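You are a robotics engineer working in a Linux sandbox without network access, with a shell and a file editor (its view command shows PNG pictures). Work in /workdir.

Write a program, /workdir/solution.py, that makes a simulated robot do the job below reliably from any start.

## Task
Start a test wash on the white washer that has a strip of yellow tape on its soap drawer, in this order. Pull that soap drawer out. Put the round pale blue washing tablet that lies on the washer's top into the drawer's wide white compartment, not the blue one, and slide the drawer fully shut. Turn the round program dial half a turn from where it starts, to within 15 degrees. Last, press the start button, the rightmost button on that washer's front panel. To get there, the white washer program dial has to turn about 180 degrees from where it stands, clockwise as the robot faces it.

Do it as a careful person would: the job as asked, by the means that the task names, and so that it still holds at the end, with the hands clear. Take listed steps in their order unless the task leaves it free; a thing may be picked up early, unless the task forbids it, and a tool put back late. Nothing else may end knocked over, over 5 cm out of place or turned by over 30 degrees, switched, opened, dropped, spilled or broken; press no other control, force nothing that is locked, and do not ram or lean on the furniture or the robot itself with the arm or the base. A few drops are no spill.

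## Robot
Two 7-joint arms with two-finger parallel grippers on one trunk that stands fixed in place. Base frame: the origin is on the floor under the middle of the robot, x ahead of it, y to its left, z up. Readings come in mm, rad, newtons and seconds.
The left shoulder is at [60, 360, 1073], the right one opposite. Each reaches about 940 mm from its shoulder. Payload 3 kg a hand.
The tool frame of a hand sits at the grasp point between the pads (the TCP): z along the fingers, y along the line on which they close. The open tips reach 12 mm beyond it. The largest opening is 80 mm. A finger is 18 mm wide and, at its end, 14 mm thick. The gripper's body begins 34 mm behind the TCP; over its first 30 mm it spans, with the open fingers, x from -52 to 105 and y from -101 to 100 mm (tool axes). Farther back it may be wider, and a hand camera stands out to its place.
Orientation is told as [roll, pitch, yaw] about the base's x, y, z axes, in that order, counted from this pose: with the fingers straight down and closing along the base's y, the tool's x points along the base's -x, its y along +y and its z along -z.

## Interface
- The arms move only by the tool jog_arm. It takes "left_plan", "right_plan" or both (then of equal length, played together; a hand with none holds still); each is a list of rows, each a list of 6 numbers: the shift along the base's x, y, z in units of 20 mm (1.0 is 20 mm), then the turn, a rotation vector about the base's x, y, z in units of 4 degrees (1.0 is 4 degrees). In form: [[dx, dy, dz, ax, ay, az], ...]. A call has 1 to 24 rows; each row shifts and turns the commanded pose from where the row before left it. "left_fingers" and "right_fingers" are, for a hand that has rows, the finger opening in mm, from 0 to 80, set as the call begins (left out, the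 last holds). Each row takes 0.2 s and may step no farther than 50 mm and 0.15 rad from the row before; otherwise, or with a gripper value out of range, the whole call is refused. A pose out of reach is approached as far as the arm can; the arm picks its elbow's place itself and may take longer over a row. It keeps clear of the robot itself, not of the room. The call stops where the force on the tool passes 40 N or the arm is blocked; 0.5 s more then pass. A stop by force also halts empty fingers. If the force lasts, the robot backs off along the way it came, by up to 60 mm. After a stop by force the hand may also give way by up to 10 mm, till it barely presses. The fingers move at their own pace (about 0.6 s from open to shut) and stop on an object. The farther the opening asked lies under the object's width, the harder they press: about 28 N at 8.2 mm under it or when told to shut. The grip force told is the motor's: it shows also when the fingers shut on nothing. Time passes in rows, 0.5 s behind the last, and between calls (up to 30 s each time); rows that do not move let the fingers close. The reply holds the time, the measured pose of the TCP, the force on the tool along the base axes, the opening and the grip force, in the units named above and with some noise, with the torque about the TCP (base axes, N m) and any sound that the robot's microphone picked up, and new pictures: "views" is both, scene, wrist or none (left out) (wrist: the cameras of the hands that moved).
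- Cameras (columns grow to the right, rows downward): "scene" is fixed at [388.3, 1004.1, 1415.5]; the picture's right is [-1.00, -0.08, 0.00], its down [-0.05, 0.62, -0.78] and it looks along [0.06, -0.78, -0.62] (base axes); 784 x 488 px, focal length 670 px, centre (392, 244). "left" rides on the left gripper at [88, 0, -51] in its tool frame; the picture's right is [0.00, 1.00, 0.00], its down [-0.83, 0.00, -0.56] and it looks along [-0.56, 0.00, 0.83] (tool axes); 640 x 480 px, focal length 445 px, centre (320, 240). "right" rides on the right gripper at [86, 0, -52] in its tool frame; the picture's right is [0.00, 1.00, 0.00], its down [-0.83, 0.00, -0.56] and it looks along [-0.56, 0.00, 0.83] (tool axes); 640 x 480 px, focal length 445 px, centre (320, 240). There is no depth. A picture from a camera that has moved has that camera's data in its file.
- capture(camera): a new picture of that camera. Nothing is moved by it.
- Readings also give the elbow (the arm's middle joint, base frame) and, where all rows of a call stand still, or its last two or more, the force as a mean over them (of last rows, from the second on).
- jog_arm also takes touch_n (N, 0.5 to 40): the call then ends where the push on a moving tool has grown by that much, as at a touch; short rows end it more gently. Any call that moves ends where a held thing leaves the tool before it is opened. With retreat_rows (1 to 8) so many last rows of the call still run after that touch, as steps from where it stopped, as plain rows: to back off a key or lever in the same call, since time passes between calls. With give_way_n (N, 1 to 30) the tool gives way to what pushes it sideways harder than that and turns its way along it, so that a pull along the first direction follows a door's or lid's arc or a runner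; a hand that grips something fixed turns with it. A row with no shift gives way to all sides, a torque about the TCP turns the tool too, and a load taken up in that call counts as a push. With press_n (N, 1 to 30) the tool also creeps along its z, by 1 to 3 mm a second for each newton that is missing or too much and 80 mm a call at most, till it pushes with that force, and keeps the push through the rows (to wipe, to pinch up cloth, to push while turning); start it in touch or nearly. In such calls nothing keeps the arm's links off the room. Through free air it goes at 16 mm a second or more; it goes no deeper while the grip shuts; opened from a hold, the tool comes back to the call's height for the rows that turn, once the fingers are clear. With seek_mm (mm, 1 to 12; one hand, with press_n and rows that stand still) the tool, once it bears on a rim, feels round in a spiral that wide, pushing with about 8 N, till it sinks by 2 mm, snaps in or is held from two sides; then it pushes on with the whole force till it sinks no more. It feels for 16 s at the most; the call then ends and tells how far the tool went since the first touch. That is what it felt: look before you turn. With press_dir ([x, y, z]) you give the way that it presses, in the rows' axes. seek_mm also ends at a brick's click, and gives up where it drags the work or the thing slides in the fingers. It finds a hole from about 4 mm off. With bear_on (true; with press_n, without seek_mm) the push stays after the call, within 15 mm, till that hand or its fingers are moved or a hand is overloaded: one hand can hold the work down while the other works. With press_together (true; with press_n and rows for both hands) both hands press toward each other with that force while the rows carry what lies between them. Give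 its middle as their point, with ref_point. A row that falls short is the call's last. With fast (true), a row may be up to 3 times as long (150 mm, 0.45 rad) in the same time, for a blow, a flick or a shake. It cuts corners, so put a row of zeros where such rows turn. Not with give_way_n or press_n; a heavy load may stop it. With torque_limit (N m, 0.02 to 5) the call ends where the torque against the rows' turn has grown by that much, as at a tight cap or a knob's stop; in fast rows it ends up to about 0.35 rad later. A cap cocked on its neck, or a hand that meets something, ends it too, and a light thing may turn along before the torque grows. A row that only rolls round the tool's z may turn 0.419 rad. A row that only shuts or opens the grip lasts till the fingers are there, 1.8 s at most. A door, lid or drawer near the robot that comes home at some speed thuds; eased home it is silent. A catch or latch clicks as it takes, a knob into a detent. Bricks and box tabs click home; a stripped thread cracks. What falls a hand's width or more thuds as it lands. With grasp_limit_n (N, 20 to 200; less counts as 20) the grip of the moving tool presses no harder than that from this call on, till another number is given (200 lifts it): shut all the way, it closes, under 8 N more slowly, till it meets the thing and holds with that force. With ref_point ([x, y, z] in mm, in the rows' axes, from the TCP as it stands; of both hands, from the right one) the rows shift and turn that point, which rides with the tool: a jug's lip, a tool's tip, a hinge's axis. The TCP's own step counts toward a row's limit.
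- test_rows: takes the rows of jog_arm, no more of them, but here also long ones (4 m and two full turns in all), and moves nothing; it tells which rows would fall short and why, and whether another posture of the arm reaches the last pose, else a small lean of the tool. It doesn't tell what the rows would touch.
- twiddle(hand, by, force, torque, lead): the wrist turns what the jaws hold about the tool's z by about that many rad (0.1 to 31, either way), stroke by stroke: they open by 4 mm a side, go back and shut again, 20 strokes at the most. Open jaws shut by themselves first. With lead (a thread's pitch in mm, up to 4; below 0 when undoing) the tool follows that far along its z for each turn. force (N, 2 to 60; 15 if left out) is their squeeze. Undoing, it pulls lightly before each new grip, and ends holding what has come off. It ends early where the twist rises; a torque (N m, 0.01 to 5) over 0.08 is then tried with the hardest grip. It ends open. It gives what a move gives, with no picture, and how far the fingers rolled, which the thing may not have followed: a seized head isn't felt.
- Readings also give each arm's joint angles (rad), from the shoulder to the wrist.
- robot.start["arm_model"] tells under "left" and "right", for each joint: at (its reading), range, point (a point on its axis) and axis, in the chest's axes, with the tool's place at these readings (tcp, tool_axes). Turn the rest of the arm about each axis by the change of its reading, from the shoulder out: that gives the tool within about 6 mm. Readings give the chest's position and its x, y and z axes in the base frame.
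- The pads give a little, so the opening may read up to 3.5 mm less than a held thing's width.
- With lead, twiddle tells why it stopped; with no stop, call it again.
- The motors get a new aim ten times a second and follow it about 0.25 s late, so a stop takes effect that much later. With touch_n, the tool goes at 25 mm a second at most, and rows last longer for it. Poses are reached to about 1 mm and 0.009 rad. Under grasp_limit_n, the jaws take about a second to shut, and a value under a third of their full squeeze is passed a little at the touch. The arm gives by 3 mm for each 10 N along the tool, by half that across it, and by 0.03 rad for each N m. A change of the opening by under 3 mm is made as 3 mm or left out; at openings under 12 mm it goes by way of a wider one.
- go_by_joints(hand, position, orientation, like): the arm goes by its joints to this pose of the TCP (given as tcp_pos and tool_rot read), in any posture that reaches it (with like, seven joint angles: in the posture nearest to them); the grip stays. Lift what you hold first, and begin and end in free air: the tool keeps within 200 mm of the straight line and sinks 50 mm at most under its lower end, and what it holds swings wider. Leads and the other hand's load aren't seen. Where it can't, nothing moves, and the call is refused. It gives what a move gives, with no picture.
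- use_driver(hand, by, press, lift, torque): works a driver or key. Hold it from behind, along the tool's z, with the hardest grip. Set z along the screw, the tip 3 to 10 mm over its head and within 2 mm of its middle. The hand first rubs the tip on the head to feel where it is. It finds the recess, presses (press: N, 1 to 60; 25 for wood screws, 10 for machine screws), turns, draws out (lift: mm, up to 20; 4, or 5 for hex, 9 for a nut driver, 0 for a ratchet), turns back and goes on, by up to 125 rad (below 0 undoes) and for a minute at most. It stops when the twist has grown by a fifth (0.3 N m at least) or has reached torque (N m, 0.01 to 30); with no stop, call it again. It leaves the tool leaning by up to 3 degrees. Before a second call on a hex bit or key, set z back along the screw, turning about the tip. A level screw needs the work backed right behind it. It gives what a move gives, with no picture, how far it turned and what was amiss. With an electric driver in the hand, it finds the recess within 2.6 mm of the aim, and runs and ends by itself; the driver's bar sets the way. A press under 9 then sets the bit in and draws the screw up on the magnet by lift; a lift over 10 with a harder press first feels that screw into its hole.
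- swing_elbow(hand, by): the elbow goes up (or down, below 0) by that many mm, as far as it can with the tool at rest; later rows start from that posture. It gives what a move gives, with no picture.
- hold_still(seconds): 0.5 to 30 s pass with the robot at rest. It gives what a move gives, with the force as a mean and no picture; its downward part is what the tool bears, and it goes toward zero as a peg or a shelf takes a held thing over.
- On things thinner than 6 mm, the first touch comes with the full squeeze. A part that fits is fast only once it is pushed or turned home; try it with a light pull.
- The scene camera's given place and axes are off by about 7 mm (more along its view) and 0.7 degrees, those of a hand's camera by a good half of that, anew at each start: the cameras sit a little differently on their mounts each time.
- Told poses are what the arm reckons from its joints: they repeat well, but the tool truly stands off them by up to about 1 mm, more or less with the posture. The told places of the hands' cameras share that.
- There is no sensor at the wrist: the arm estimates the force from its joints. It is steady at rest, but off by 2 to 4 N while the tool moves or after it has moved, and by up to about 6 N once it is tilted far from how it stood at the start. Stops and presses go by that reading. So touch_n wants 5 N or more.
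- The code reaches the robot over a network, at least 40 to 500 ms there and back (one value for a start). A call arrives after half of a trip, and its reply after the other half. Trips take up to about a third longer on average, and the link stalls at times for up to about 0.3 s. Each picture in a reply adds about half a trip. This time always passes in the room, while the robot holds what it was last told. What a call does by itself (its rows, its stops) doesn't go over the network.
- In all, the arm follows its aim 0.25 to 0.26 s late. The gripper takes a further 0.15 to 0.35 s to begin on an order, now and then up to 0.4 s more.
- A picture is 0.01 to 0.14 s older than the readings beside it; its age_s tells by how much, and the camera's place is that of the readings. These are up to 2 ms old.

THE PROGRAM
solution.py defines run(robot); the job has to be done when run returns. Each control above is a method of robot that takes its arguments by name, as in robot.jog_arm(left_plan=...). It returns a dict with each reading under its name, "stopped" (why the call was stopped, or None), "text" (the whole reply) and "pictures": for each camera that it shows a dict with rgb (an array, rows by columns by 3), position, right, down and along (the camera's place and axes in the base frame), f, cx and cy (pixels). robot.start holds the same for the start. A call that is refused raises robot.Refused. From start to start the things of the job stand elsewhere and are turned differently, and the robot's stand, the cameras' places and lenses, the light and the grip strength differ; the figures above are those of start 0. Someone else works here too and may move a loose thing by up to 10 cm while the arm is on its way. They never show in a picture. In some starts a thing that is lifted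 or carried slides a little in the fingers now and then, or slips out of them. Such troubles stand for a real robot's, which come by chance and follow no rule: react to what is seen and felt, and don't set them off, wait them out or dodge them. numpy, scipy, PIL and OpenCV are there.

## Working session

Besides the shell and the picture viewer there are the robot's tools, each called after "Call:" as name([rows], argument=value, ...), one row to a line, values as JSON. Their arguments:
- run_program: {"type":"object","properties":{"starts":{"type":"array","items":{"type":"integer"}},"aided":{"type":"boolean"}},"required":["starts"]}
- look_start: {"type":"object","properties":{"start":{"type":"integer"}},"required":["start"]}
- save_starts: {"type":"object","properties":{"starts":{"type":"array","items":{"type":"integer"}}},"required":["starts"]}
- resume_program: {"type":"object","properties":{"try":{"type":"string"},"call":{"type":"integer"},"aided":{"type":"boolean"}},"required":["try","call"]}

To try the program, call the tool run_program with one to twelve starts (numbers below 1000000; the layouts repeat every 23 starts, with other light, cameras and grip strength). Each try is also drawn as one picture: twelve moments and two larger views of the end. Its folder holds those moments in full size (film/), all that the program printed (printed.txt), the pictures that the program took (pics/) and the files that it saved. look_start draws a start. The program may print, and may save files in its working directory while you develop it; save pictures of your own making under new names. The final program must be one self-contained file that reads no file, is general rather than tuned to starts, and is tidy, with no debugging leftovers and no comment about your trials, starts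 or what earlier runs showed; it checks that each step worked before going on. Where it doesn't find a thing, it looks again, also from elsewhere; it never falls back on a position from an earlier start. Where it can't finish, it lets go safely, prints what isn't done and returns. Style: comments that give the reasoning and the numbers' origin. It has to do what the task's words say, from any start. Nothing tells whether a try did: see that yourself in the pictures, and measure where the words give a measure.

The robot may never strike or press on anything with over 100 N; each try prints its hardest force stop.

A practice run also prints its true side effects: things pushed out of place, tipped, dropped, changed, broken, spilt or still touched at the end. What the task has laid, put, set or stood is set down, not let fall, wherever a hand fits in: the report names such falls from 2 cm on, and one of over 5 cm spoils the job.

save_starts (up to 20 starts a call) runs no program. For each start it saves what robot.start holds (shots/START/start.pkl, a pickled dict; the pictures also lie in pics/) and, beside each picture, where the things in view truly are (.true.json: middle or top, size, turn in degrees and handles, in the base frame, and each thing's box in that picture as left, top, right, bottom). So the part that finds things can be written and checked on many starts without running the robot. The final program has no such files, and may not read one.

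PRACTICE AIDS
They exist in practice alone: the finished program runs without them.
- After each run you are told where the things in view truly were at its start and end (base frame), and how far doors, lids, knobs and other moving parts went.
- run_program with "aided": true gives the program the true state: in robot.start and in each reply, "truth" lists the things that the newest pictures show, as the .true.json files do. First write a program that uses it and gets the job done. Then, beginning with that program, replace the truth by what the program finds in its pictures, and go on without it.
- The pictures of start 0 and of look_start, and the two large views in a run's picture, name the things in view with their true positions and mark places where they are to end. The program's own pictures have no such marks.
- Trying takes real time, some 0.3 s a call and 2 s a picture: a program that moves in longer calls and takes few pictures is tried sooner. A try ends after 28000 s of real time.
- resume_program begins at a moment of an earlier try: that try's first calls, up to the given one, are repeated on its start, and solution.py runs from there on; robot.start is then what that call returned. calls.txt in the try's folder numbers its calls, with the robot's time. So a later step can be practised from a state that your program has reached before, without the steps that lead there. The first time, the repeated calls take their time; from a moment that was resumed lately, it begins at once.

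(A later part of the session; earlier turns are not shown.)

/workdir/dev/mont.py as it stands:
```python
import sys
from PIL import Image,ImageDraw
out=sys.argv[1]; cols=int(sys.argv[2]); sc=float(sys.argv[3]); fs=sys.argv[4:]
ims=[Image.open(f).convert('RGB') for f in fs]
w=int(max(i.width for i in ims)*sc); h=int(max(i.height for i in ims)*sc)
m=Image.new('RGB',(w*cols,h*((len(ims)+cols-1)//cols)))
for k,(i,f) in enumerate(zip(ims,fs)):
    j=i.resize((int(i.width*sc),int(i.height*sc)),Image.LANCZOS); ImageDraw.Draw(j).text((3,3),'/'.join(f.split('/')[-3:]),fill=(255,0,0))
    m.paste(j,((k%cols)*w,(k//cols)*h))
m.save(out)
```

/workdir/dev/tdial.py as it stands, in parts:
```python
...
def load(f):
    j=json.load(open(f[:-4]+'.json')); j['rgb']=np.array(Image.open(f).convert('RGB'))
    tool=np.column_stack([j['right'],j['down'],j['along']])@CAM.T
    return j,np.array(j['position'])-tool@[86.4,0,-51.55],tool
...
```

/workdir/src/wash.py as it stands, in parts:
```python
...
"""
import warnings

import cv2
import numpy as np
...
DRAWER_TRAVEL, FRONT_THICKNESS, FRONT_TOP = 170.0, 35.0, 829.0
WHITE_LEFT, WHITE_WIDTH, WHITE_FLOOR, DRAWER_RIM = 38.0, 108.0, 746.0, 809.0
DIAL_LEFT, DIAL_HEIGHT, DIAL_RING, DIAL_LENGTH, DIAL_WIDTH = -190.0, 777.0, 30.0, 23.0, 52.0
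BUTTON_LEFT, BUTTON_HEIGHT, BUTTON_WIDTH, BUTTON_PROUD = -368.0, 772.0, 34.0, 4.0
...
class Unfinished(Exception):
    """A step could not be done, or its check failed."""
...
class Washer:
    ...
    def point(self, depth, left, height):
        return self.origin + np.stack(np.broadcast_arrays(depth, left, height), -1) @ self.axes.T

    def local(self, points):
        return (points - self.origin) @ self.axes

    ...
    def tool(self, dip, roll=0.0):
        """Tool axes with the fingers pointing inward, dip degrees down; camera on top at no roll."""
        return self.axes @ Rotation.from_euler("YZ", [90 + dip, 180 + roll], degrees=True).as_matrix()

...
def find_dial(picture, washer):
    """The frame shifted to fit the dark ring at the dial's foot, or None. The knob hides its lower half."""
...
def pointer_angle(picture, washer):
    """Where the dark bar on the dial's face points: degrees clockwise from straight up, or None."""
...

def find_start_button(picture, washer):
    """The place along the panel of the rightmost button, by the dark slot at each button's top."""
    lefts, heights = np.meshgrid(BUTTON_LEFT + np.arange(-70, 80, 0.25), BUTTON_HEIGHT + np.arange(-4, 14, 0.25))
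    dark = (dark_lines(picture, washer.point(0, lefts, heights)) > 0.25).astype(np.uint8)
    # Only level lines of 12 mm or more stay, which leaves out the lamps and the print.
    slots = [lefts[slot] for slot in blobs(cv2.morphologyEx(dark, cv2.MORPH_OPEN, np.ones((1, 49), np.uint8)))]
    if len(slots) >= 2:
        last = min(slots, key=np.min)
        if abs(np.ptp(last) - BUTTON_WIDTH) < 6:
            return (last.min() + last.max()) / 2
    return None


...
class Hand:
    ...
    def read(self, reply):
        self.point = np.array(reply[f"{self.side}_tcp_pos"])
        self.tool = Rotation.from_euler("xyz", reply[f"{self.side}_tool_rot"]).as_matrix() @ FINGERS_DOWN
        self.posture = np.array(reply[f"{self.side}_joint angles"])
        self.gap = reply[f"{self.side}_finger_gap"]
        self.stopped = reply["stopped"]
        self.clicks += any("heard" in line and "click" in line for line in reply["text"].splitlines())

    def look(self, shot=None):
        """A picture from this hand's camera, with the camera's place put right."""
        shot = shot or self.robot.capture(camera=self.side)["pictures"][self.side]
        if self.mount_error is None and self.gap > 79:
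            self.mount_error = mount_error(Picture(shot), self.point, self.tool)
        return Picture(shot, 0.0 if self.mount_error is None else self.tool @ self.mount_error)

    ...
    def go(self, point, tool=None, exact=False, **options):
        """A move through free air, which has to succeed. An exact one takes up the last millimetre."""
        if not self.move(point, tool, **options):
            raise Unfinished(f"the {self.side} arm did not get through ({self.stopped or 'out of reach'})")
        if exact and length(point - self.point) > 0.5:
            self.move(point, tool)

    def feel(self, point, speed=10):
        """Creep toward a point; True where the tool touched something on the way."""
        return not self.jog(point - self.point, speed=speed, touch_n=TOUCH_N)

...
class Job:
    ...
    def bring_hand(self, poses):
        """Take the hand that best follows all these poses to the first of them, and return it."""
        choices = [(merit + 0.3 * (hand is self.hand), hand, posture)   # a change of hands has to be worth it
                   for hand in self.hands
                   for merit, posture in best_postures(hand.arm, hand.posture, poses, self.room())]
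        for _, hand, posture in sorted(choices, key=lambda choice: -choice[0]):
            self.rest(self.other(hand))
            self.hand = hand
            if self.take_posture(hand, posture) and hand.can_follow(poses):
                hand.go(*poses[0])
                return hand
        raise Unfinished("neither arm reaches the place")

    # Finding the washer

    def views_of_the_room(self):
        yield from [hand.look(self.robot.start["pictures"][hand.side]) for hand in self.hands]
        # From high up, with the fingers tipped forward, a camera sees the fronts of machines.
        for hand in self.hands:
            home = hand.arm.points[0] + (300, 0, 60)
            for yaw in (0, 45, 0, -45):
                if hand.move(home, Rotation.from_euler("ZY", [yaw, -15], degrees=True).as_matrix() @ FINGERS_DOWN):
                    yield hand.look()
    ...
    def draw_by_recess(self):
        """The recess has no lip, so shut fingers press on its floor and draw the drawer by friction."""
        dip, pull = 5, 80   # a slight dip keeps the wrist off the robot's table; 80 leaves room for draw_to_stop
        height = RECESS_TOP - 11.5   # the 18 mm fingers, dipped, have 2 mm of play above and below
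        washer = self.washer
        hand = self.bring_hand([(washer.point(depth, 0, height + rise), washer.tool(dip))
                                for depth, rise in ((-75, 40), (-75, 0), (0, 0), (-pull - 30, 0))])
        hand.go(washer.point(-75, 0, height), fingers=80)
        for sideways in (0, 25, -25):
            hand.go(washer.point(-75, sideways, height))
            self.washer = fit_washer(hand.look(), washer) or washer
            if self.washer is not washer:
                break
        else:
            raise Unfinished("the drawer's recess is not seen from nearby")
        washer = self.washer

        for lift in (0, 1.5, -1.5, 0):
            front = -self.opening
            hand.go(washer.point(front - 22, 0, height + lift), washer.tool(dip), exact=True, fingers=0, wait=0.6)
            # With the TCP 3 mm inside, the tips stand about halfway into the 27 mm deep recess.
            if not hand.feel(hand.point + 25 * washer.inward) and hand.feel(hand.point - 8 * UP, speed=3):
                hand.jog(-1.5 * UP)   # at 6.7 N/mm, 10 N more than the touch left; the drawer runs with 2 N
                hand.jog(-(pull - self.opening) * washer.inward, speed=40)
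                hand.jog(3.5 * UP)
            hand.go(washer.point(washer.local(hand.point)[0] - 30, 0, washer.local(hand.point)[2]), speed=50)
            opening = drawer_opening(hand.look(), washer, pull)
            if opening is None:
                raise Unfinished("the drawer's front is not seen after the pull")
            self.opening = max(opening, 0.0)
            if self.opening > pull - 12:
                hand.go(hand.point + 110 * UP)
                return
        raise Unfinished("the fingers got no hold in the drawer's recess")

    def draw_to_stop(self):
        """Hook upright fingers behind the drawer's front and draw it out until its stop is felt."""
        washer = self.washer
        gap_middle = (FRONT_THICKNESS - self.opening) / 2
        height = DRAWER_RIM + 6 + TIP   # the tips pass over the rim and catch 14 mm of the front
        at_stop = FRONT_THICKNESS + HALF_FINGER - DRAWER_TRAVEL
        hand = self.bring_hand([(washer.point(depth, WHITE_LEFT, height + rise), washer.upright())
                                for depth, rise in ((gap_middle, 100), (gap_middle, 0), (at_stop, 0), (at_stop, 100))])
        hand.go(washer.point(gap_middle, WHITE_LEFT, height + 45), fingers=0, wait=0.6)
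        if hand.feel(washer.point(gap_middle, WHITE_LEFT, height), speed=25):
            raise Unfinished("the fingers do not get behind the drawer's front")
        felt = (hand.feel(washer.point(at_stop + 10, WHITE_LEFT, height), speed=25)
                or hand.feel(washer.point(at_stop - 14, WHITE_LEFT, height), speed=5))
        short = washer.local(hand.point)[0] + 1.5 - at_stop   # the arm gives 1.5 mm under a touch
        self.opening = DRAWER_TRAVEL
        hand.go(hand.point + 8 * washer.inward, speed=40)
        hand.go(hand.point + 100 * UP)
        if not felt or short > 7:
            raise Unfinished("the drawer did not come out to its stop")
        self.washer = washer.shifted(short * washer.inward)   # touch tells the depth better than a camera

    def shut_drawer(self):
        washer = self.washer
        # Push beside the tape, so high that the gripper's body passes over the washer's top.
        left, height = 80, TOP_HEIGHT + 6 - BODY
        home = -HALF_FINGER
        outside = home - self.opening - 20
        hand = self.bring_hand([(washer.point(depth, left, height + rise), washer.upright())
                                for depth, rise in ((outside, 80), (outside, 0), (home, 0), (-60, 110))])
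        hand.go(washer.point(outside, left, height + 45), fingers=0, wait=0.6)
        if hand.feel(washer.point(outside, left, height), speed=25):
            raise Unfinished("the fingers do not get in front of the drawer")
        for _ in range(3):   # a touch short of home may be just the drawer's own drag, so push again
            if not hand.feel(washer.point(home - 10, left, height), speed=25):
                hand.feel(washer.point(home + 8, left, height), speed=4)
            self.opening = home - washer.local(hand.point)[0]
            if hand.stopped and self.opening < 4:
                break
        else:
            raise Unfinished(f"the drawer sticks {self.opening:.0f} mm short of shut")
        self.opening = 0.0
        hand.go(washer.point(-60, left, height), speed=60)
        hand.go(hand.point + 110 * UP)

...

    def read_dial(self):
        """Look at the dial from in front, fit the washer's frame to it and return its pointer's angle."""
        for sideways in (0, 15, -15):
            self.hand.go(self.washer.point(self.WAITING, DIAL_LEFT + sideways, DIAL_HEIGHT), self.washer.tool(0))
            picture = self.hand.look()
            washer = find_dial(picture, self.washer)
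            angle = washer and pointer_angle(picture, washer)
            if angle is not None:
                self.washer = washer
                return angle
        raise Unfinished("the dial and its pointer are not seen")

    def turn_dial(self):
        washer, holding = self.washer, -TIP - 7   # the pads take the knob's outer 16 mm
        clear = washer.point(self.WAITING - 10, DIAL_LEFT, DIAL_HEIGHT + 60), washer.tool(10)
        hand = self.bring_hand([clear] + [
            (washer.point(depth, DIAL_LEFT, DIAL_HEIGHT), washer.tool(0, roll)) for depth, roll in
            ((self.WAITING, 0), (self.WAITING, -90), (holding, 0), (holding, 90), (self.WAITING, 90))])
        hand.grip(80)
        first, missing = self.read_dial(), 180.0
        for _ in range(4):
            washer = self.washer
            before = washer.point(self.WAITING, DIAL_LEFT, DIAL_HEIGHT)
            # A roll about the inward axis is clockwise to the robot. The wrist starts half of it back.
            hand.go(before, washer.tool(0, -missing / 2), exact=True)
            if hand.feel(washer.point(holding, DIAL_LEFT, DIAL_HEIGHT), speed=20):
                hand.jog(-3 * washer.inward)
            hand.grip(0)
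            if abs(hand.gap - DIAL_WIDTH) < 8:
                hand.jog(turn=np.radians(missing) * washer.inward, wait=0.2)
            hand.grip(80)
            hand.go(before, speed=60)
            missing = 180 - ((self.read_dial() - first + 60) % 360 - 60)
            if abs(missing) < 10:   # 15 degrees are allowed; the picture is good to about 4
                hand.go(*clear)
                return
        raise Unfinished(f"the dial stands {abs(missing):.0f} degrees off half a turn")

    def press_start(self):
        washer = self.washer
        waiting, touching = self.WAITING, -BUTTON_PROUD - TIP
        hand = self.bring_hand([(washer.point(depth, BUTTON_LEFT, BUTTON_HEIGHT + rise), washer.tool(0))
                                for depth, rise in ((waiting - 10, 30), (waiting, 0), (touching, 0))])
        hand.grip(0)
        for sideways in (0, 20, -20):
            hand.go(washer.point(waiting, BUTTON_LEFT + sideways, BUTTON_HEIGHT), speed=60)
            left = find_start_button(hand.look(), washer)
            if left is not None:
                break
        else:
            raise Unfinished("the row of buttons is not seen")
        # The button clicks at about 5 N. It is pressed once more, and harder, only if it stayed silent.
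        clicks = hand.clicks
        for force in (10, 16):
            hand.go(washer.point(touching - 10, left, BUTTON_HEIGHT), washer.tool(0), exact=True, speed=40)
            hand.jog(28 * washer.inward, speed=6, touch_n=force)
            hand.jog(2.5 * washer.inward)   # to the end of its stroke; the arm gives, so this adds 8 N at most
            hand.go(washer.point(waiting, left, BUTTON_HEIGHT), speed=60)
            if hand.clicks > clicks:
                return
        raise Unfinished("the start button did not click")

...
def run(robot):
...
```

```bash
cd /workdir; python3 - <<'EOF'
p='src/wash.py'; s=open(p).read()
def rep(a,b):
    global s
    assert s.count(a)==1,(s.count(a),a)
    s=s.replace(a,b)
def between(a,b,new):
    global s
    i=s.index(a); j=s.index(b,i); s=s[:i]+new+s[j:]
rep('''        raise Unfinished("neither arm reaches the place")
''','''        raise Unfinished("neither arm reaches the place")

    def look_for(self, name, find, point, tool=None):
        """What find(picture, washer) sees from this pose or, failing that, from either side of it."""
        for sideways in (0, 20, -20):
            self.hand.go(point + sideways * self.washer.left, tool, speed=60)
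            found = find(self.hand.look(), self.washer)
            if found is not None:
                return found
        raise Unfinished(f"{name} is not seen")
''')
between('''        hand.go(washer.point(-75, 0, height), fingers=80)''','''        for lift in (0, 1.5''','''        washer = self.washer = self.look_for("the drawer's recess", fit_washer, washer.point(-75, 0, height))
''')
rep('''   # at 6.7 N/mm, 10 N more than the touch left; the drawer runs with 2 N''',
    '''   # across the tool, that makes about 10 N; the drawer runs with 2 N''')
between('''            hand.go(washer.point(washer.local(hand.point)[0] - 30''','''            if self.opening > pull - 12:''',
'''            self.opening = max(0.0, self.look_for("the drawer's front", partial(drawer_opening, expected=pull),
                                                  hand.point - 30 * washer.inward))
''')
rep("import warnings\n","import warnings\nfrom functools import partial\n")
between('''        felt = (hand.feel(washer.point(at_stop + 10''','''        self.opening = DRAWER_TRAVEL
''','''        for _ in range(3):   # a touch short of the stop may be just the drawer's own drag, so pull again
            felt = (hand.feel(washer.point(at_stop + 10, WHITE_LEFT, height), speed=25)
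                    or hand.feel(washer.point(at_stop - 14, WHITE_LEFT, height), speed=5))
            short = washer.local(hand.point)[0] + 1.5 - at_stop   # the arm gives 1.5 mm under a touch
            out = felt and short < 7   # the camera's depth is good to about 4 mm
            if out:
                break
''')
rep("        if not felt or short > 7:\n","        if not out:\n")
rep("if hand.stopped and self.opening < 4:","if hand.stopped and self.opening < 3:   # measured from the open stop, good to about 1.5 mm")
rep('''def find_start_button(picture, washer):''','''def read_dial(picture, washer):
    """The frame fitted to the dial, and its pointer's angle; or None."""
    washer = find_dial(picture, washer)
    angle = washer and pointer_angle(picture, washer)
    return None if angle is None else (washer, angle)


def find_start_button(picture, washer):''')
between('''    def read_dial(self):''','''    def turn_dial(self):''','''    def dial_angle(self):
        before = self.washer.point(self.WAITING, DIAL_LEFT, DIAL_HEIGHT)
        self.washer, angle = self.look_for("the dial with its pointer", read_dial, before, self.washer.tool(0))
        return angle

''')
s=s.replace("self.read_dial()","self.dial_angle()")
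between('''        for sideways in (0, 20, -20):
            hand.go(washer.point(waiting, BUTTON_LEFT''','''        # The button clicks''','''        left = self.look_for("the row of buttons", find_start_button, washer.point(waiting, BUTTON_LEFT, BUTTON_HEIGHT))
''')
open(p,'w').write(s)
EOF
awk 'length>120{print FILENAME": "FNR": "length}' src/wash.py; cp src/wash.py solution.py; python3 -c "import solution"; wc -l solution.py; sed -n '/def tablet_on_top/,/# The end/p' solution.py
```

```text
826 solution.py
    def tablet_on_top(self, picture):
        seen = tablet_in(picture, self.washer, TOP_DEPTHS, TOP_LEFTS, TOP_HEIGHT)
        return None if seen is None else np.r_[seen[:2], self.GRASP_HEIGHT]

    def tablet_in_drawer(self):
        """Look into the white compartment from above. Walls may hide a part of the tablet there."""
        washer = self.washer
        for depth in (self.DROP_DEPTH, self.DROP_DEPTH + 50):
            self.hand.go(washer.point(depth, WHITE_LEFT, TOP_HEIGHT + 70), fingers=80, wait=0.6)
            if tablet_in(self.hand.look(), washer, (FRONT_THICKNESS - self.opening, 40),
                         (WHITE_LEFT - WHITE_WIDTH / 2, WHITE_LEFT + WHITE_WIDTH / 2), WHITE_FLOOR, 0.3) is not None:
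                return True
        return False

    def views_of_the_top(self):
        yield Picture(self.robot.capture(camera="scene")["pictures"]["scene"])
        yield self.hand.look()
        # From 230 mm up, a camera covers the top's first 400 mm, over a width of 300 mm or more.
        for left in (-180, 0, -360):
            try:
                hand = self.bring_hand([(self.washer.point(0, left, TOP_HEIGHT + 230), self.washer.upright(10))])
            except Unfinished:
                continue
            hand.grip(80)
            yield hand.look()

    def find_tablet(self):
        for picture in self.views_of_the_top():
            spot = self.tablet_on_top(picture)
            if spot is not None:
                return spot
        raise Unfinished("the tablet is not seen on the washer's top")

    def holds_tablet(self):
        return TABLET_WIDTH - 5 < self.hand.gap < TABLET_WIDTH + 2   # the pads give by up to 3.5 mm

    def pick_tablet(self):
        """Grasp the tablet. It may be moved meanwhile, so it is looked for anew on the way down."""
        washer, spot = self.washer, self.find_tablet()
        tool, drop = washer.upright(self.LEAN), washer.point(self.DROP_DEPTH, WHITE_LEFT, self.GRASP_HEIGHT)
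        hand = self.bring_hand([(point, tool) for point in (spot + 150 * UP, spot, drop, drop - 85 * UP)])
        hand.grip(80)
        rises = [150, 70, 28]   # at the last, the tips are still 16 mm above the tablet
        for _ in range(10):
            seen = self.tablet_on_top(hand.look())
            if seen is None:
                hand.go(hand.point + (self.GRASP_HEIGHT + 150 - hand.point[2]) * UP)
                return False
            centred, spot = length((seen - hand.point)[:2]) < (3 if len(rises) == 1 else 15), seen
            if centred and len(rises) == 1:
                break
            rises = rises[1:] if centred else rises
            if not hand.move(spot + rises[0] * UP, tool):
                return False
        else:
            return False
        if not hand.feel(spot, speed=25):
            hand.grip(0)
            if self.holds_tablet():
                return True
            hand.grip(80)
        hand.go(hand.point + 150 * UP)
        return False

    def carry_tablet(self):
        """Set the held tablet into the white compartment. False where it is lost on the way."""
        hand, washer = self.hand, self.washer
        # The way keeps a fall short and harmless: low over the top, over its edge in line with the
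        # white compartment, and down into that as soon as the tablet is past the edge.
        over, inside = self.GRASP_HEIGHT + 15, DRAWER_RIM + 3
        way = washer.point([60, -TABLET_WIDTH / 2 - 10, self.DROP_DEPTH], WHITE_LEFT, [over, over, inside])
        arrived = hand.move(hand.point + 15 * UP) and self.holds_tablet() and hand.sweep(way)
        if not self.holds_tablet():
            return False
        if not arrived:
            raise Unfinished("the arm does not get through with the tablet")
        # The gripper's body is wider than the drawer: it stops just over the rim, its lean included.
        lowest = DRAWER_RIM - BODY + 6
        for sideways in (0, 4, -4):   # that deep, the fingers have 5 mm to each wall
            if sideways:
                hand.move(washer.point(self.DROP_DEPTH, WHITE_LEFT + sideways, inside), speed=40)
            hand.feel(washer.point(self.DROP_DEPTH, WHITE_LEFT + sideways, lowest), speed=20)
            if not self.holds_tablet():
                return False
            if hand.point[2] < lowest + 4:
                hand.grip(TABLET_WIDTH + 7)   # just enough to free it; wider would meet the walls
                return True
        raise Unfinished("the hand does not get down into the white compartment")

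    def load_tablet(self):
        for _ in range(6):
            if not self.pick_tablet():
                continue
            if not self.carry_tablet():
                print("The tablet slipped out of the fingers.")
            self.hand.go(self.hand.point + (TOP_HEIGHT + 70 - self.hand.point[2]) * UP, speed=60)
            if self.tablet_in_drawer():
                return
        raise Unfinished("the tablet could not be picked up and carried")

    # The panel

    WAITING = -DIAL_LENGTH - TIP - 13   # depth of a level hand whose tips clear everything on the panel

    def dial_angle(self):
        before = self.washer.point(self.WAITING, DIAL_LEFT, DIAL_HEIGHT)
        self.washer, angle = self.look_for("the dial with its pointer", read_dial, before, self.washer.tool(0))
        return angle

    def turn_dial(self):
        washer, holding = self.washer, -TIP - 7   # the pads take the knob's outer 16 mm
        clear = washer.point(self.WAITING - 10, DIAL_LEFT, DIAL_HEIGHT + 60), washer.tool(10)
        hand = self.bring_hand([clear] + [
            (washer.point(depth, DIAL_LEFT, DIAL_HEIGHT), washer.tool(0, roll)) for depth, roll in
            ((self.WAITING, 0), (self.WAITING, -90), (holding, 0), (holding, 90), (self.WAITING, 90))])
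        hand.grip(80)
        first, missing = self.dial_angle(), 180.0
        for _ in range(4):
            washer = self.washer
            before = washer.point(self.WAITING, DIAL_LEFT, DIAL_HEIGHT)
            # A roll about the inward axis is clockwise to the robot. The wrist starts half of it back.
            hand.go(before, washer.tool(0, -missing / 2), exact=True)
            if hand.feel(washer.point(holding, DIAL_LEFT, DIAL_HEIGHT), speed=20):
                hand.jog(-3 * washer.inward)
            hand.grip(0)
            if abs(hand.gap - DIAL_WIDTH) < 8:
                hand.jog(turn=np.radians(missing) * washer.inward, wait=0.2)
            hand.grip(80)
            hand.go(before, speed=60)
            missing = 180 - ((self.dial_angle() - first + 60) % 360 - 60)
            if abs(missing) < 10:   # 15 degrees are allowed; the picture is good to about 4
                hand.go(*clear)
                return
        raise Unfinished(f"the dial stands {abs(missing):.0f} degrees off half a turn")

    def press_start(self):
        washer = self.washer
        waiting, touching = self.WAITING, -BUTTON_PROUD - TIP
        hand = self.bring_hand([(washer.point(depth, BUTTON_LEFT, BUTTON_HEIGHT + rise), washer.tool(0))
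                                for depth, rise in ((waiting - 10, 30), (waiting, 0), (touching, 0))])
        hand.grip(0)
        left = self.look_for("the row of buttons", find_start_button, washer.point(waiting, BUTTON_LEFT, BUTTON_HEIGHT))
        # The button clicks at about 5 N. It is pressed once more, and harder, only if it stayed silent.
        clicks = hand.clicks
        for force in (10, 16):
            hand.go(washer.point(touching - 10, left, BUTTON_HEIGHT), washer.tool(0), exact=True, speed=40)
            hand.jog(28 * washer.inward, speed=6, touch_n=force)
            hand.jog(2.5 * washer.inward)   # to the end of its stroke; the arm gives, so this adds 8 N at most
            hand.go(washer.point(waiting, left, BUTTON_HEIGHT), speed=60)
            if hand.clicks > clicks:
                return
        raise Unfinished("the start button did not click")

    # The end
```

Call:
run_program(starts=[101,120,333,1017,4242,7318,15001,23005,77777,250013])

```text
start 101: the program ran to its end; ended at 168 s after 107 calls; force stops 0; side effects: none; picture: runs/028_start101/film.png
truly, at the start (base frame, mm): white washer soap drawer middle [573.0, 532.0, 770.0], slid to 0.0 (shut 0.0, open 170.0); washing tablet middle [687.0, 395.0, 857.0], turned -90.0 degrees; white washer program dial middle [508.0, 331.0, 777.0], turned to 0.0 degrees (shut 0.0, open 324.0); white washer start button middle [517.0, 153.0, 772.0], slid to -0.0 (shut 0.0, open 2.0); masking tape strip middle [518.0, 522.0, 792.0], turned -90.0 degrees; white washer no spin button middle [517.0, 186.0, 772.0], slid to -0.0 (shut 0.0, open 2.0); white washer rinse plus button middle [517.0, 209.0, 772.0], slid to -0.0 (shut 0.0, open 2.0)
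truly, at the end (base frame, mm): white washer soap drawer middle [573.0, 532.0, 770.0], slid to -0.0 (shut 0.0, open 170.0); washing tablet middle [617.0, 559.0, 755.0], turned -83.0 degrees; white washer program dial middle [508.0, 331.0, 777.0], turned to 180.4 degrees (shut 0.0, open 324.0); white washer no spin button middle [517.0, 186.0, 772.0], slid to -0.0 (shut 0.0, open 2.0); white washer rinse plus button middle [517.0, 209.0, 772.0], slid to -0.0 (shut 0.0, open 2.0); white washer softener bay middle [658.0, 466.0, 771.0], slid to -0.0 (shut 0.0, open 12.0); white washer door middle [526.0, 337.0, 468.0], turned to 0.0 degrees (shut 0.0, open 135.0)
truly, parts that move: white washer soap drawer slides from 0 (shut) to 170 (open) mm: 0 at the start, 0 to 170 on the way, -0 at the end; white washer program dial turns from 0 (shut) to 324 (open) degrees: 0 at the start, 0 to 180.4 on the way, 180.4 at the end; white washer start button slides from 0 (shut) to 2 (open) mm: -0 at the start, -0 to 2 on the way, -0 at the end; white washer no spin button slides from 0 (shut) to 2 (open) mm: -0 at the start, -0 to -0 on the way, -0 at the end; white washer rinse plus button slides from 0 (shut) to 2 (open) mm: -0 at the start, -0 to -0 on the way, -0 at the end; white washer door turns from 0 (shut) to 135 (open) degrees: 0 at the start, 0 to 0 on the way, 0 at the end; white washer softener bay slides from 0 (shut) to 12 (open) mm: -0 at the start, -0 to -0 on the way, -0 at the end
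Done: find the washer.
Done: pull the drawer out.
Done: put the tablet in.
Done: shut the drawer.
Done: turn the dial.
Done: press start.

start 120: the program ran to its end; ended at 178 s after 104 calls; force stops 0; side effects: none; picture: runs/028_start120/film.png
truly, at the start (base frame, mm): white washer soap drawer middle [711.0, -29.0, 770.0], slid to 0.0 (shut 0.0, open 170.0); washing tablet middle [694.0, -206.0, 857.0], turned -135.0 degrees; white washer program dial middle [522.0, -125.0, 777.0], turned to 0.0 degrees (shut 0.0, open 324.0); white washer start button middle [403.0, -257.0, 772.0], slid to -0.0 (shut 0.0, open 2.0); white washer no spin button middle [426.0, -234.0, 772.0], slid to -0.0 (shut 0.0, open 2.0); white washer rinse plus button middle [442.0, -217.0, 772.0], slid to -0.0 (shut 0.0, open 2.0); masking tape strip middle [665.0, 3.0, 792.0], turned -135.0 degrees
truly, at the end (base frame, mm): white washer soap drawer middle [711.0, -29.0, 770.0], slid to -0.0 (shut 0.0, open 170.0); white washer program dial middle [522.0, -125.0, 777.0], turned to 179.9 degrees (shut 0.0, open 324.0); white washer start button middle [403.0, -257.0, 772.0], slid to -0.0 (shut 0.0, open 2.0); white washer no spin button middle [426.0, -234.0, 772.0], slid to -0.0 (shut 0.0, open 2.0); white washer rinse plus button middle [442.0, -217.0, 772.0], slid to -0.0 (shut 0.0, open 2.0); white washer softener bay middle [724.0, -136.0, 771.0], slid to -0.0 (shut 0.0, open 12.0); masking tape strip middle [665.0, 3.0, 792.0], turned -135.0 degrees; white washer door middle [540.0, -133.0, 468.0], turned to 0.0 degrees (shut 0.0, open 135.0)
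truly, parts that move: white washer soap drawer slides from 0 (shut) to 170 (open) mm: 0 at the start, 0 to 170 on the way, -0 at the end; white washer program dial turns from 0 (shut) to 324 (open) degrees: 0 at the start, 0 to 180 on the way, 179.9 at the end; white washer start button slides from 0 (shut) to 2 (open) mm: -0 at the start, -0 to 2 on the way, -0 at the end; white washer no spin button slides from 0 (shut) to 2 (open) mm: -0 at the start, -0 to -0 on the way, -0 at the end; white washer rinse plus button slides from 0 (shut) to 2 (open) mm: -0 at the start, -0 to -0 on the way, -0 at the end; white washer door turns from 0 (shut) to 135 (open) degrees: 0 at the start, 0 to 0 on the way, 0 at the end; white washer softener bay slides from 0 (shut) to 12 (open) mm: -0 at the start, -0 to -0 on the way, -0 at the end; white washer drum turns from 0 (shut) to 360 (open) degrees: -0 at the start, -0 to -0 on the way, -0 at the end
Done: find the washer.
Done: pull the drawer out.
Done: put the tablet in.
Done: shut the drawer.
Done: turn the dial.
Done: press start.

start 333: the program ran to its end; ended at 216 s after 99 calls; force stops 0; side effects: none; picture: runs/028_start333/film.png
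truly, at the start (base frame, mm): white washer soap drawer middle [573.0, 532.0, 770.0], slid to 0.0 (shut 0.0, open 170.0); washing tablet middle [687.0, 395.0, 857.0], turned -90.0 degrees; white washer program dial middle [508.0, 331.0, 777.0], turned to 0.0 degrees (shut 0.0, open 324.0); white washer start button middle [517.0, 153.0, 772.0], slid to -0.0 (shut 0.0, open 2.0); masking tape strip middle [518.0, 522.0, 792.0], turned -90.0 degrees; white washer rinse plus button middle [517.0, 209.0, 772.0], slid to -0.0 (shut 0.0, open 2.0); white washer no spin button middle [517.0, 186.0, 772.0], slid to -0.0 (shut 0.0, open 2.0)
truly, at the end (base frame, mm): white washer soap drawer middle [573.0, 532.0, 770.0], slid to -0.0 (shut 0.0, open 170.0); washing tablet middle [615.0, 560.0, 755.0], turned -90.0 degrees; white washer program dial middle [508.0, 331.0, 777.0], turned to 180.3 degrees (shut 0.0, open 324.0); white washer start button middle [517.0, 153.0, 772.0], slid to -0.0 (shut 0.0, open 2.0); white washer no spin button middle [517.0, 186.0, 772.0], slid to -0.0 (shut 0.0, open 2.0); white washer rinse plus button middle [517.0, 209.0, 772.0], slid to -0.0 (shut 0.0, open 2.0); masking tape strip middle [518.0, 522.0, 792.0], turned -90.0 degrees; white washer softener bay middle [658.0, 466.0, 771.0], slid to -0.0 (shut 0.0, open 12.0); white washer door middle [526.0, 337.0, 468.0], turned to 0.0 degrees (shut 0.0, open 135.0)
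truly, parts that move: white washer soap drawer slides from 0 (shut) to 170 (open) mm: 0 at the start, 0 to 170 on the way, -0 at the end; white washer program dial turns from 0 (shut) to 324 (open) degrees: 0 at the start, 0 to 180.3 on the way, 180.3 at the end; white washer start button slides from 0 (shut) to 2 (open) mm: -0 at the start, -0 to 2 on the way, -0 at the end; white washer rinse plus button slides from 0 (shut) to 2 (open) mm: -0 at the start, -0 to -0 on the way, -0 at the end; white washer no spin button slides from 0 (shut) to 2 (open) mm: -0 at the start, -0 to -0 on the way, -0 at the end; white washer door turns from 0 (shut) to 135 (open) degrees: 0 at the start, 0 to 0 on the way, 0 at the end; white washer softener bay slides from 0 (shut) to 12 (open) mm: -0 at the start, -0 to -0 on the way, -0 at the end; white washer drum turns from 0 (shut) to 360 (open) degrees: -0 at the start, -0 to -0 on the way, -0 at the end
Done: find the washer.
Done: pull the drawer out.
Done: put the tablet in.
Done: shut the drawer.
Done: turn the dial.
Done: press start.

start 1017: the program ran to its end; ended at 177 s after 119 calls; force stops 0; side effects: none; picture: runs/028_start1017/film.png
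truly, at the start (base frame, mm): white washer soap drawer middle [711.0, -30.0, 770.0], slid to 0.0 (shut 0.0, open 170.0); washing tablet middle [694.0, -206.0, 857.0], turned -135.0 degrees; white washer program dial middle [522.0, -125.0, 777.0], turned to 0.0 degrees (shut 0.0, open 324.0); white washer start button middle [403.0, -257.0, 772.0], slid to -0.0 (shut 0.0, open 2.0); white washer softener bay middle [724.0, -136.0, 771.0], slid to -0.0 (shut 0.0, open 12.0); masking tape strip middle [665.0, 3.0, 792.0], turned -135.0 degrees
truly, at the end (base frame, mm): white washer soap drawer middle [711.0, -30.0, 770.0], slid to -0.0 (shut 0.0, open 170.0); white washer program dial middle [522.0, -125.0, 777.0], turned to 180.4 degrees (shut 0.0, open 324.0); white washer start button middle [403.0, -257.0, 772.0], slid to -0.0 (shut 0.0, open 2.0); white washer no spin button middle [426.0, -234.0, 772.0], slid to -0.0 (shut 0.0, open 2.0); white washer rinse plus button middle [442.0, -218.0, 772.0], slid to -0.0 (shut 0.0, open 2.0); masking tape strip middle [665.0, 3.0, 792.0], turned -135.0 degrees; white washer door middle [540.0, -133.0, 468.0], turned to 0.0 degrees (shut 0.0, open 135.0)
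truly, parts that move: white washer soap drawer slides from 0 (shut) to 170 (open) mm: 0 at the start, 0 to 170 on the way, -0 at the end; white washer program dial turns from 0 (shut) to 324 (open) degrees: 0 at the start, 0 to 180.4 on the way, 180.4 at the end; white washer start button slides from 0 (shut) to 2 (open) mm: -0 at the start, -0 to 2 on the way, -0 at the end; white washer softener bay slides from 0 (shut) to 12 (open) mm: -0 at the start, -0 to -0 on the way, -0 at the end; white washer door turns from 0 (shut) to 135 (open) degrees: 0 at the start, 0 to 0 on the way, 0 at the end; white washer drum turns from 0 (shut) to 360 (open) degrees: -0 at the start, -0 to -0 on the way, -0 at the end; grey washer-dryer drum light button slides from 0 (shut) to 2 (open) mm: -0 at the start, -0 to -0 on the way, -0 at the end; white washer no spin button slides from 0 (shut) to 2 (open) mm: -0 at the start, -0 to -0 on the way, -0 at the end
Done: find the washer.
Done: pull the drawer out.
The tablet slipped out of the fingers.
Done: put the tablet in.
Done: shut the drawer.
Done: turn the dial.
Done: press start.

start 4242: the program ran to its end; ended at 193 s after 99 calls; force stops 0; side effects: none; picture: runs/028_start4242/film.png
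truly, at the start (base frame, mm): white washer soap drawer middle [574.0, 531.0, 770.0], slid to 0.0 (shut 0.0, open 170.0); washing tablet middle [687.0, 395.0, 857.0], turned -90.0 degrees; white washer program dial middle [508.0, 331.0, 777.0], turned to 0.0 degrees (shut 0.0, open 324.0); white washer start button middle [517.0, 153.0, 772.0], slid to -0.0 (shut 0.0, open 2.0); masking tape strip middle [518.0, 522.0, 792.0], turned -90.0 degrees; white washer no spin button middle [517.0, 186.0, 772.0], slid to -0.0 (shut 0.0, open 2.0); white washer rinse plus button middle [517.0, 209.0, 772.0], slid to -0.0 (shut 0.0, open 2.0)
truly, at the end (base frame, mm): white washer soap drawer middle [574.0, 531.0, 770.0], slid to -0.0 (shut 0.0, open 170.0); washing tablet middle [616.0, 558.0, 755.0], turned -95.0 degrees; white washer program dial middle [508.0, 331.0, 777.0], turned to 180.2 degrees (shut 0.0, open 324.0); white washer no spin button middle [517.0, 186.0, 772.0], slid to -0.0 (shut 0.0, open 2.0); white washer rinse plus button middle [517.0, 209.0, 772.0], slid to -0.0 (shut 0.0, open 2.0); masking tape strip middle [518.0, 522.0, 792.0], turned -90.0 degrees; white washer softener bay middle [658.0, 466.0, 771.0], slid to -0.0 (shut 0.0, open 12.0); white washer door middle [526.0, 337.0, 468.0], turned to 0.0 degrees (shut 0.0, open 135.0)
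truly, parts that move: white washer soap drawer slides from 0 (shut) to 170 (open) mm: 0 at the start, 0 to 170 on the way, -0 at the end; white washer program dial turns from 0 (shut) to 324 (open) degrees: 0 at the start, 0 to 180.2 on the way, 180.2 at the end; white washer start button slides from 0 (shut) to 2 (open) mm: -0 at the start, -0 to 2 on the way, -0 at the end; white washer no spin button slides from 0 (shut) to 2 (open) mm: -0 at the start, -0 to -0 on the way, -0 at the end; white washer rinse plus button slides from 0 (shut) to 2 (open) mm: -0 at the start, -0 to -0 on the way, -0 at the end; white washer door turns from 0 (shut) to 135 (open) degrees: 0 at the start, 0 to 0 on the way, 0 at the end; white washer softener bay slides from 0 (shut) to 12 (open) mm: -0 at the start, -0 to -0 on the way, -0 at the end
Done: find the washer.
Done: pull the drawer out.
Done: put the tablet in.
Done: shut the drawer.
Done: turn the dial.
Done: press start.

start 7318: the program ran to its end; ended at 168 s after 97 calls; force stops 0; side effects: none; picture: runs/028_start7318/film.png
truly, at the start (base frame, mm): white washer soap drawer middle [573.0, 532.0, 770.0], slid to 0.0 (shut 0.0, open 170.0); washing tablet middle [687.0, 395.0, 857.0], turned -90.0 degrees; white washer program dial middle [508.0, 331.0, 777.0], turned to 0.0 degrees (shut 0.0, open 324.0); white washer start button middle [517.0, 153.0, 772.0], slid to -0.0 (shut 0.0, open 2.0); white washer no spin button middle [517.0, 186.0, 772.0], slid to -0.0 (shut 0.0, open 2.0); white washer rinse plus button middle [517.0, 209.0, 772.0], slid to -0.0 (shut 0.0, open 2.0); masking tape strip middle [518.0, 522.0, 792.0], turned -90.0 degrees
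truly, at the end (base frame, mm): white washer soap drawer middle [573.0, 532.0, 770.0], slid to -0.0 (shut 0.0, open 170.0); washing tablet middle [616.0, 559.0, 755.0], turned -90.0 degrees; white washer program dial middle [508.0, 331.0, 777.0], turned to 180.3 degrees (shut 0.0, open 324.0); white washer no spin button middle [517.0, 186.0, 772.0], slid to -0.0 (shut 0.0, open 2.0); white washer rinse plus button middle [517.0, 209.0, 772.0], slid to -0.0 (shut 0.0, open 2.0); white washer softener bay middle [658.0, 466.0, 771.0], slid to -0.0 (shut 0.0, open 12.0); white washer door middle [526.0, 337.0, 468.0], turned to 0.0 degrees (shut 0.0, open 135.0)
truly, parts that move: white washer soap drawer slides from 0 (shut) to 170 (open) mm: 0 at the start, 0 to 170 on the way, -0 at the end; white washer program dial turns from 0 (shut) to 324 (open) degrees: 0 at the start, 0 to 180.3 on the way, 180.3 at the end; white washer start button slides from 0 (shut) to 2 (open) mm: -0 at the start, -0 to 2 on the way, -0 at the end; white washer no spin button slides from 0 (shut) to 2 (open) mm: -0 at the start, -0 to -0 on the way, -0 at the end; white washer rinse plus button slides from 0 (shut) to 2 (open) mm: -0 at the start, -0 to -0 on the way, -0 at the end; white washer door turns from 0 (shut) to 135 (open) degrees: 0 at the start, 0 to 0 on the way, 0 at the end; white washer softener bay slides from 0 (shut) to 12 (open) mm: -0 at the start, -0 to -0 on the way, -0 at the end
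Done: find the washer.
Done: pull the drawer out.
Done: put the tablet in.
Done: shut the drawer.
Done: turn the dial.
Done: press start.

start 15001: the program ran to its end; ended at 151 s after 92 calls; force stops 0; side effects: none; picture: runs/028_start15001/film.png
truly, at the start (base frame, mm): white washer soap drawer middle [711.0, -29.0, 770.0], slid to 0.0 (shut 0.0, open 170.0); washing tablet middle [694.0, -206.0, 857.0], turned -135.0 degrees; white washer program dial middle [522.0, -125.0, 777.0], turned to 0.0 degrees (shut 0.0, open 324.0); white washer start button middle [403.0, -257.0, 772.0], slid to -0.0 (shut 0.0, open 2.0); white washer no spin button middle [426.0, -234.0, 772.0], slid to -0.0 (shut 0.0, open 2.0); white washer rinse plus button middle [442.0, -217.0, 772.0], slid to -0.0 (shut 0.0, open 2.0); masking tape strip middle [665.0, 3.0, 792.0], turned -135.0 degrees
truly, at the end (base frame, mm): white washer soap drawer middle [711.0, -29.0, 770.0], slid to -0.0 (shut 0.0, open 170.0); white washer program dial middle [522.0, -125.0, 777.0], turned to 180.0 degrees (shut 0.0, open 324.0); white washer no spin button middle [426.0, -234.0, 772.0], slid to -0.0 (shut 0.0, open 2.0); white washer rinse plus button middle [442.0, -217.0, 772.0], slid to -0.0 (shut 0.0, open 2.0); white washer softener bay middle [724.0, -136.0, 771.0], slid to -0.0 (shut 0.0, open 12.0); masking tape strip middle [665.0, 3.0, 792.0], turned -135.0 degrees; white washer door middle [540.0, -133.0, 468.0], turned to 0.0 degrees (shut 0.0, open 135.0)
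truly, parts that move: white washer soap drawer slides from 0 (shut) to 170 (open) mm: 0 at the start, 0 to 170 on the way, -0 at the end; white washer program dial turns from 0 (shut) to 324 (open) degrees: 0 at the start, 0 to 180 on the way, 180 at the end; white washer start button slides from 0 (shut) to 2 (open) mm: -0 at the start, -0 to 2 on the way, -0 at the end; white washer no spin button slides from 0 (shut) to 2 (open) mm: -0 at the start, -0 to -0 on the way, -0 at the end; white washer rinse plus button slides from 0 (shut) to 2 (open) mm: -0 at the start, -0 to -0 on the way, -0 at the end; white washer door turns from 0 (shut) to 135 (open) degrees: 0 at the start, 0 to 0 on the way, 0 at the end; white washer softener bay slides from 0 (shut) to 12 (open) mm: -0 at the start, -0 to -0 on the way, -0 at the end; white washer drum turns from 0 (shut) to 360 (open) degrees: -0 at the start, -0 to -0 on the way, -0 at the end
Done: find the washer.
Done: pull the drawer out.
Done: put the tablet in.
Done: shut the drawer.
Done: turn the dial.
Done: press start.

start 23005: the program ran to its end; ended at 151 s after 97 calls; force stops 0; side effects: none; picture: runs/028_start23005/film.png
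truly, at the start (base frame, mm): white washer soap drawer middle [711.0, -30.0, 770.0], slid to 0.0 (shut 0.0, open 170.0); washing tablet middle [694.0, -206.0, 857.0], turned -135.0 degrees; white washer program dial middle [522.0, -125.0, 777.0], turned to 0.0 degrees (shut 0.0, open 324.0); white washer start button middle [403.0, -257.0, 772.0], slid to -0.0 (shut 0.0, open 2.0); masking tape strip middle [665.0, 3.0, 792.0], turned -135.0 degrees; white washer rinse plus button middle [442.0, -218.0, 772.0], slid to -0.0 (shut 0.0, open 2.0); white washer no spin button middle [426.0, -234.0, 772.0], slid to -0.0 (shut 0.0, open 2.0)
truly, at the end (base frame, mm): white washer soap drawer middle [711.0, -30.0, 770.0], slid to -0.0 (shut 0.0, open 170.0); white washer program dial middle [522.0, -125.0, 777.0], turned to 180.3 degrees (shut 0.0, open 324.0); white washer no spin button middle [426.0, -234.0, 772.0], slid to -0.0 (shut 0.0, open 2.0); white washer rinse plus button middle [442.0, -218.0, 772.0], slid to -0.0 (shut 0.0, open 2.0); masking tape strip middle [665.0, 3.0, 792.0], turned -135.0 degrees; white washer door middle [540.0, -133.0, 468.0], turned to 0.0 degrees (shut 0.0, open 135.0)
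truly, parts that move: white washer soap drawer slides from 0 (shut) to 170 (open) mm: 0 at the start, 0 to 170 on the way, -0 at the end; white washer program dial turns from 0 (shut) to 324 (open) degrees: 0 at the start, 0 to 180.3 on the way, 180.3 at the end; white washer start button slides from 0 (shut) to 2 (open) mm: -0 at the start, -0 to 2 on the way, -0 at the end; white washer rinse plus button slides from 0 (shut) to 2 (open) mm: -0 at the start, -0 to -0 on the way, -0 at the end; white washer no spin button slides from 0 (shut) to 2 (open) mm: -0 at the start, -0 to -0 on the way, -0 at the end; white washer door turns from 0 (shut) to 135 (open) degrees: 0 at the start, 0 to 0 on the way, 0 at the end; white washer softener bay slides from 0 (shut) to 12 (open) mm: -0 at the start, -0 to -0 on the way, -0 at the end; white washer drum turns from 0 (shut) to 360 (open) degrees: -0 at the start, -0 to -0 on the way, -0 at the end
Done: find the washer.
Done: pull the drawer out.
Done: put the tablet in.
Done: shut the drawer.
Done: turn the dial.
Done: press start.

start 77777: the program ran to its end; ended at 171 s after 99 calls; force stops 0; side effects: none; picture: runs/028_start77777/film.png
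truly, at the start (base frame, mm): white washer soap drawer middle [574.0, 531.0, 770.0], slid to 0.0 (shut 0.0, open 170.0); washing tablet middle [687.0, 395.0, 857.0], turned -90.0 degrees; white washer program dial middle [508.0, 331.0, 777.0], turned to 0.0 degrees (shut 0.0, open 324.0); white washer start button middle [517.0, 153.0, 772.0], slid to -0.0 (shut 0.0, open 2.0); masking tape strip middle [518.0, 522.0, 792.0], turned -90.0 degrees; white washer no spin button middle [517.0, 186.0, 772.0], slid to -0.0 (shut 0.0, open 2.0); white washer rinse plus button middle [517.0, 209.0, 772.0], slid to -0.0 (shut 0.0, open 2.0)
truly, at the end (base frame, mm): white washer soap drawer middle [574.0, 531.0, 770.0], slid to -0.0 (shut 0.0, open 170.0); washing tablet middle [618.0, 558.0, 755.0], turned -90.0 degrees; white washer program dial middle [508.0, 331.0, 777.0], turned to 180.0 degrees (shut 0.0, open 324.0); white washer start button middle [517.0, 153.0, 772.0], slid to -0.0 (shut 0.0, open 2.0); white washer no spin button middle [517.0, 186.0, 772.0], slid to -0.0 (shut 0.0, open 2.0); white washer rinse plus button middle [517.0, 209.0, 772.0], slid to -0.0 (shut 0.0, open 2.0); masking tape strip middle [518.0, 522.0, 792.0], turned -90.0 degrees; white washer softener bay middle [658.0, 466.0, 771.0], slid to -0.0 (shut 0.0, open 12.0); white washer door middle [526.0, 337.0, 468.0], turned to 0.0 degrees (shut 0.0, open 135.0)
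truly, parts that move: white washer soap drawer slides from 0 (shut) to 170 (open) mm: 0 at the start, 0 to 170 on the way, -0 at the end; white washer program dial turns from 0 (shut) to 324 (open) degrees: 0 at the start, 0 to 180.2 on the way, 180 at the end; white washer start button slides from 0 (shut) to 2 (open) mm: -0 at the start, -0 to 2 on the way, -0 at the end; white washer no spin button slides from 0 (shut) to 2 (open) mm: -0 at the start, -0 to -0 on the way, -0 at the end; white washer rinse plus button slides from 0 (shut) to 2 (open) mm: -0 at the start, -0 to -0 on the way, -0 at the end; white washer door turns from 0 (shut) to 135 (open) degrees: 0 at the start, 0 to 0 on the way, 0 at the end; white washer softener bay slides from 0 (shut) to 12 (open) mm: -0 at the start, -0 to -0 on the way, -0 at the end
Done: find the washer.
Done: pull the drawer out.
Done: put the tablet in.
Done: shut the drawer.
Done: turn the dial.
Done: press start.

start 250013: the program ran to its end; ended at 175 s after 108 calls; force stops 0; side effects: none; picture: runs/028_start250013/film.png
truly, at the start (base frame, mm): white washer soap drawer middle [574.0, 531.0, 770.0], slid to 0.0 (shut 0.0, open 170.0); washing tablet middle [687.0, 395.0, 857.0], turned -90.0 degrees; white washer program dial middle [508.0, 331.0, 777.0], turned to 0.0 degrees (shut 0.0, open 324.0); white washer start button middle [517.0, 153.0, 772.0], slid to -0.0 (shut 0.0, open 2.0); white washer no spin button middle [517.0, 186.0, 772.0], slid to -0.0 (shut 0.0, open 2.0); white washer rinse plus button middle [517.0, 209.0, 772.0], slid to -0.0 (shut 0.0, open 2.0); masking tape strip middle [518.0, 522.0, 792.0], turned -90.0 degrees
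truly, at the end (base frame, mm): white washer soap drawer middle [574.0, 531.0, 770.0], slid to -0.0 (shut 0.0, open 170.0); washing tablet middle [618.0, 558.0, 755.0], turned -94.0 degrees; white washer program dial middle [508.0, 331.0, 777.0], turned to 180.3 degrees (shut 0.0, open 324.0); white washer no spin button middle [517.0, 186.0, 772.0], slid to -0.0 (shut 0.0, open 2.0); white washer rinse plus button middle [517.0, 209.0, 772.0], slid to -0.0 (shut 0.0, open 2.0); masking tape strip middle [518.0, 522.0, 792.0], turned -90.0 degrees; white washer softener bay middle [658.0, 466.0, 771.0], slid to -0.0 (shut 0.0, open 12.0); white washer door middle [526.0, 337.0, 468.0], turned to 0.0 degrees (shut 0.0, open 135.0)
truly, parts that move: white washer soap drawer slides from 0 (shut) to 170 (open) mm: 0 at the start, 0 to 170 on the way, -0 at the end; white washer program dial turns from 0 (shut) to 324 (open) degrees: 0 at the start, 0 to 180.3 on the way, 180.3 at the end; white washer start button slides from 0 (shut) to 2 (open) mm: -0 at the start, -0 to 2 on the way, -0 at the end; white washer no spin button slides from 0 (shut) to 2 (open) mm: -0 at the start, -0 to -0 on the way, -0 at the end; white washer rinse plus button slides from 0 (shut) to 2 (open) mm: -0 at the start, -0 to -0 on the way, -0 at the end; white washer door turns from 0 (shut) to 135 (open) degrees: 0 at the start, 0 to 0 on the way, 0 at the end; white washer softener bay slides from 0 (shut) to 12 (open) mm: -0 at the start, -0 to -0 on the way, -0 at the end
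Done: find the washer.
Done: pull the drawer out.
Done: put the tablet in.
Done: shut the drawer.
Done: turn the dial.
Done: press start.
```

```bash
cd /workdir; python3 - <<'EOF'
import glob,json,subprocess,numpy as np
fs=[]
for s in (120,1017,15001,23005):
    # last hand picture taken from above the drawer (camera looking down, about 970 mm high)
    c=[f for f in sorted(glob.glob(f'runs/028_start{s}/pics/*_right.png')+glob.glob(f'runs/028_start{s}/pics/*_left.png'),key=lambda f:f.split('/')[-1])
       if (j:=json.load(open(f[:-4]+'.json')))['along'][2]<-0.7 and 955<j['position'][2]<985]
    fs.append(c[-1])
subprocess.run(['python3','dev/mont.py','pics/m.png','4','0.6',*fs])
EOF
grep -n "left the tool\|thud" runs/028_start*/calls.txt | cut -c1-250; sed -n 40,62p runs/028_start1017/calls.txt | cut -c1-170
```

```text
40 59.8 s jog_arm
41 59.9 s capture
42 61.7 s jog_arm
43 64.2 s jog_arm
44 65.0 s jog_arm
45 67.5 s jog_arm
46 68.8 s jog_arm
47 71.2 s jog_arm
48 71.2 s capture
49 73.0 s jog_arm
50 73.1 s capture
51 73.2 s capture
52 73.3 s capture
53 75.0 s go_by_joints
54 76.6 s go_by_joints
55 76.7 s test_rows
56 77.5 s jog_arm
57 79.2 s jog_arm
58 79.3 s capture
59 81.0 s go_by_joints
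60 82.5 s go_by_joints
61 82.5 s test_rows
62 83.3 s jog_arm
```

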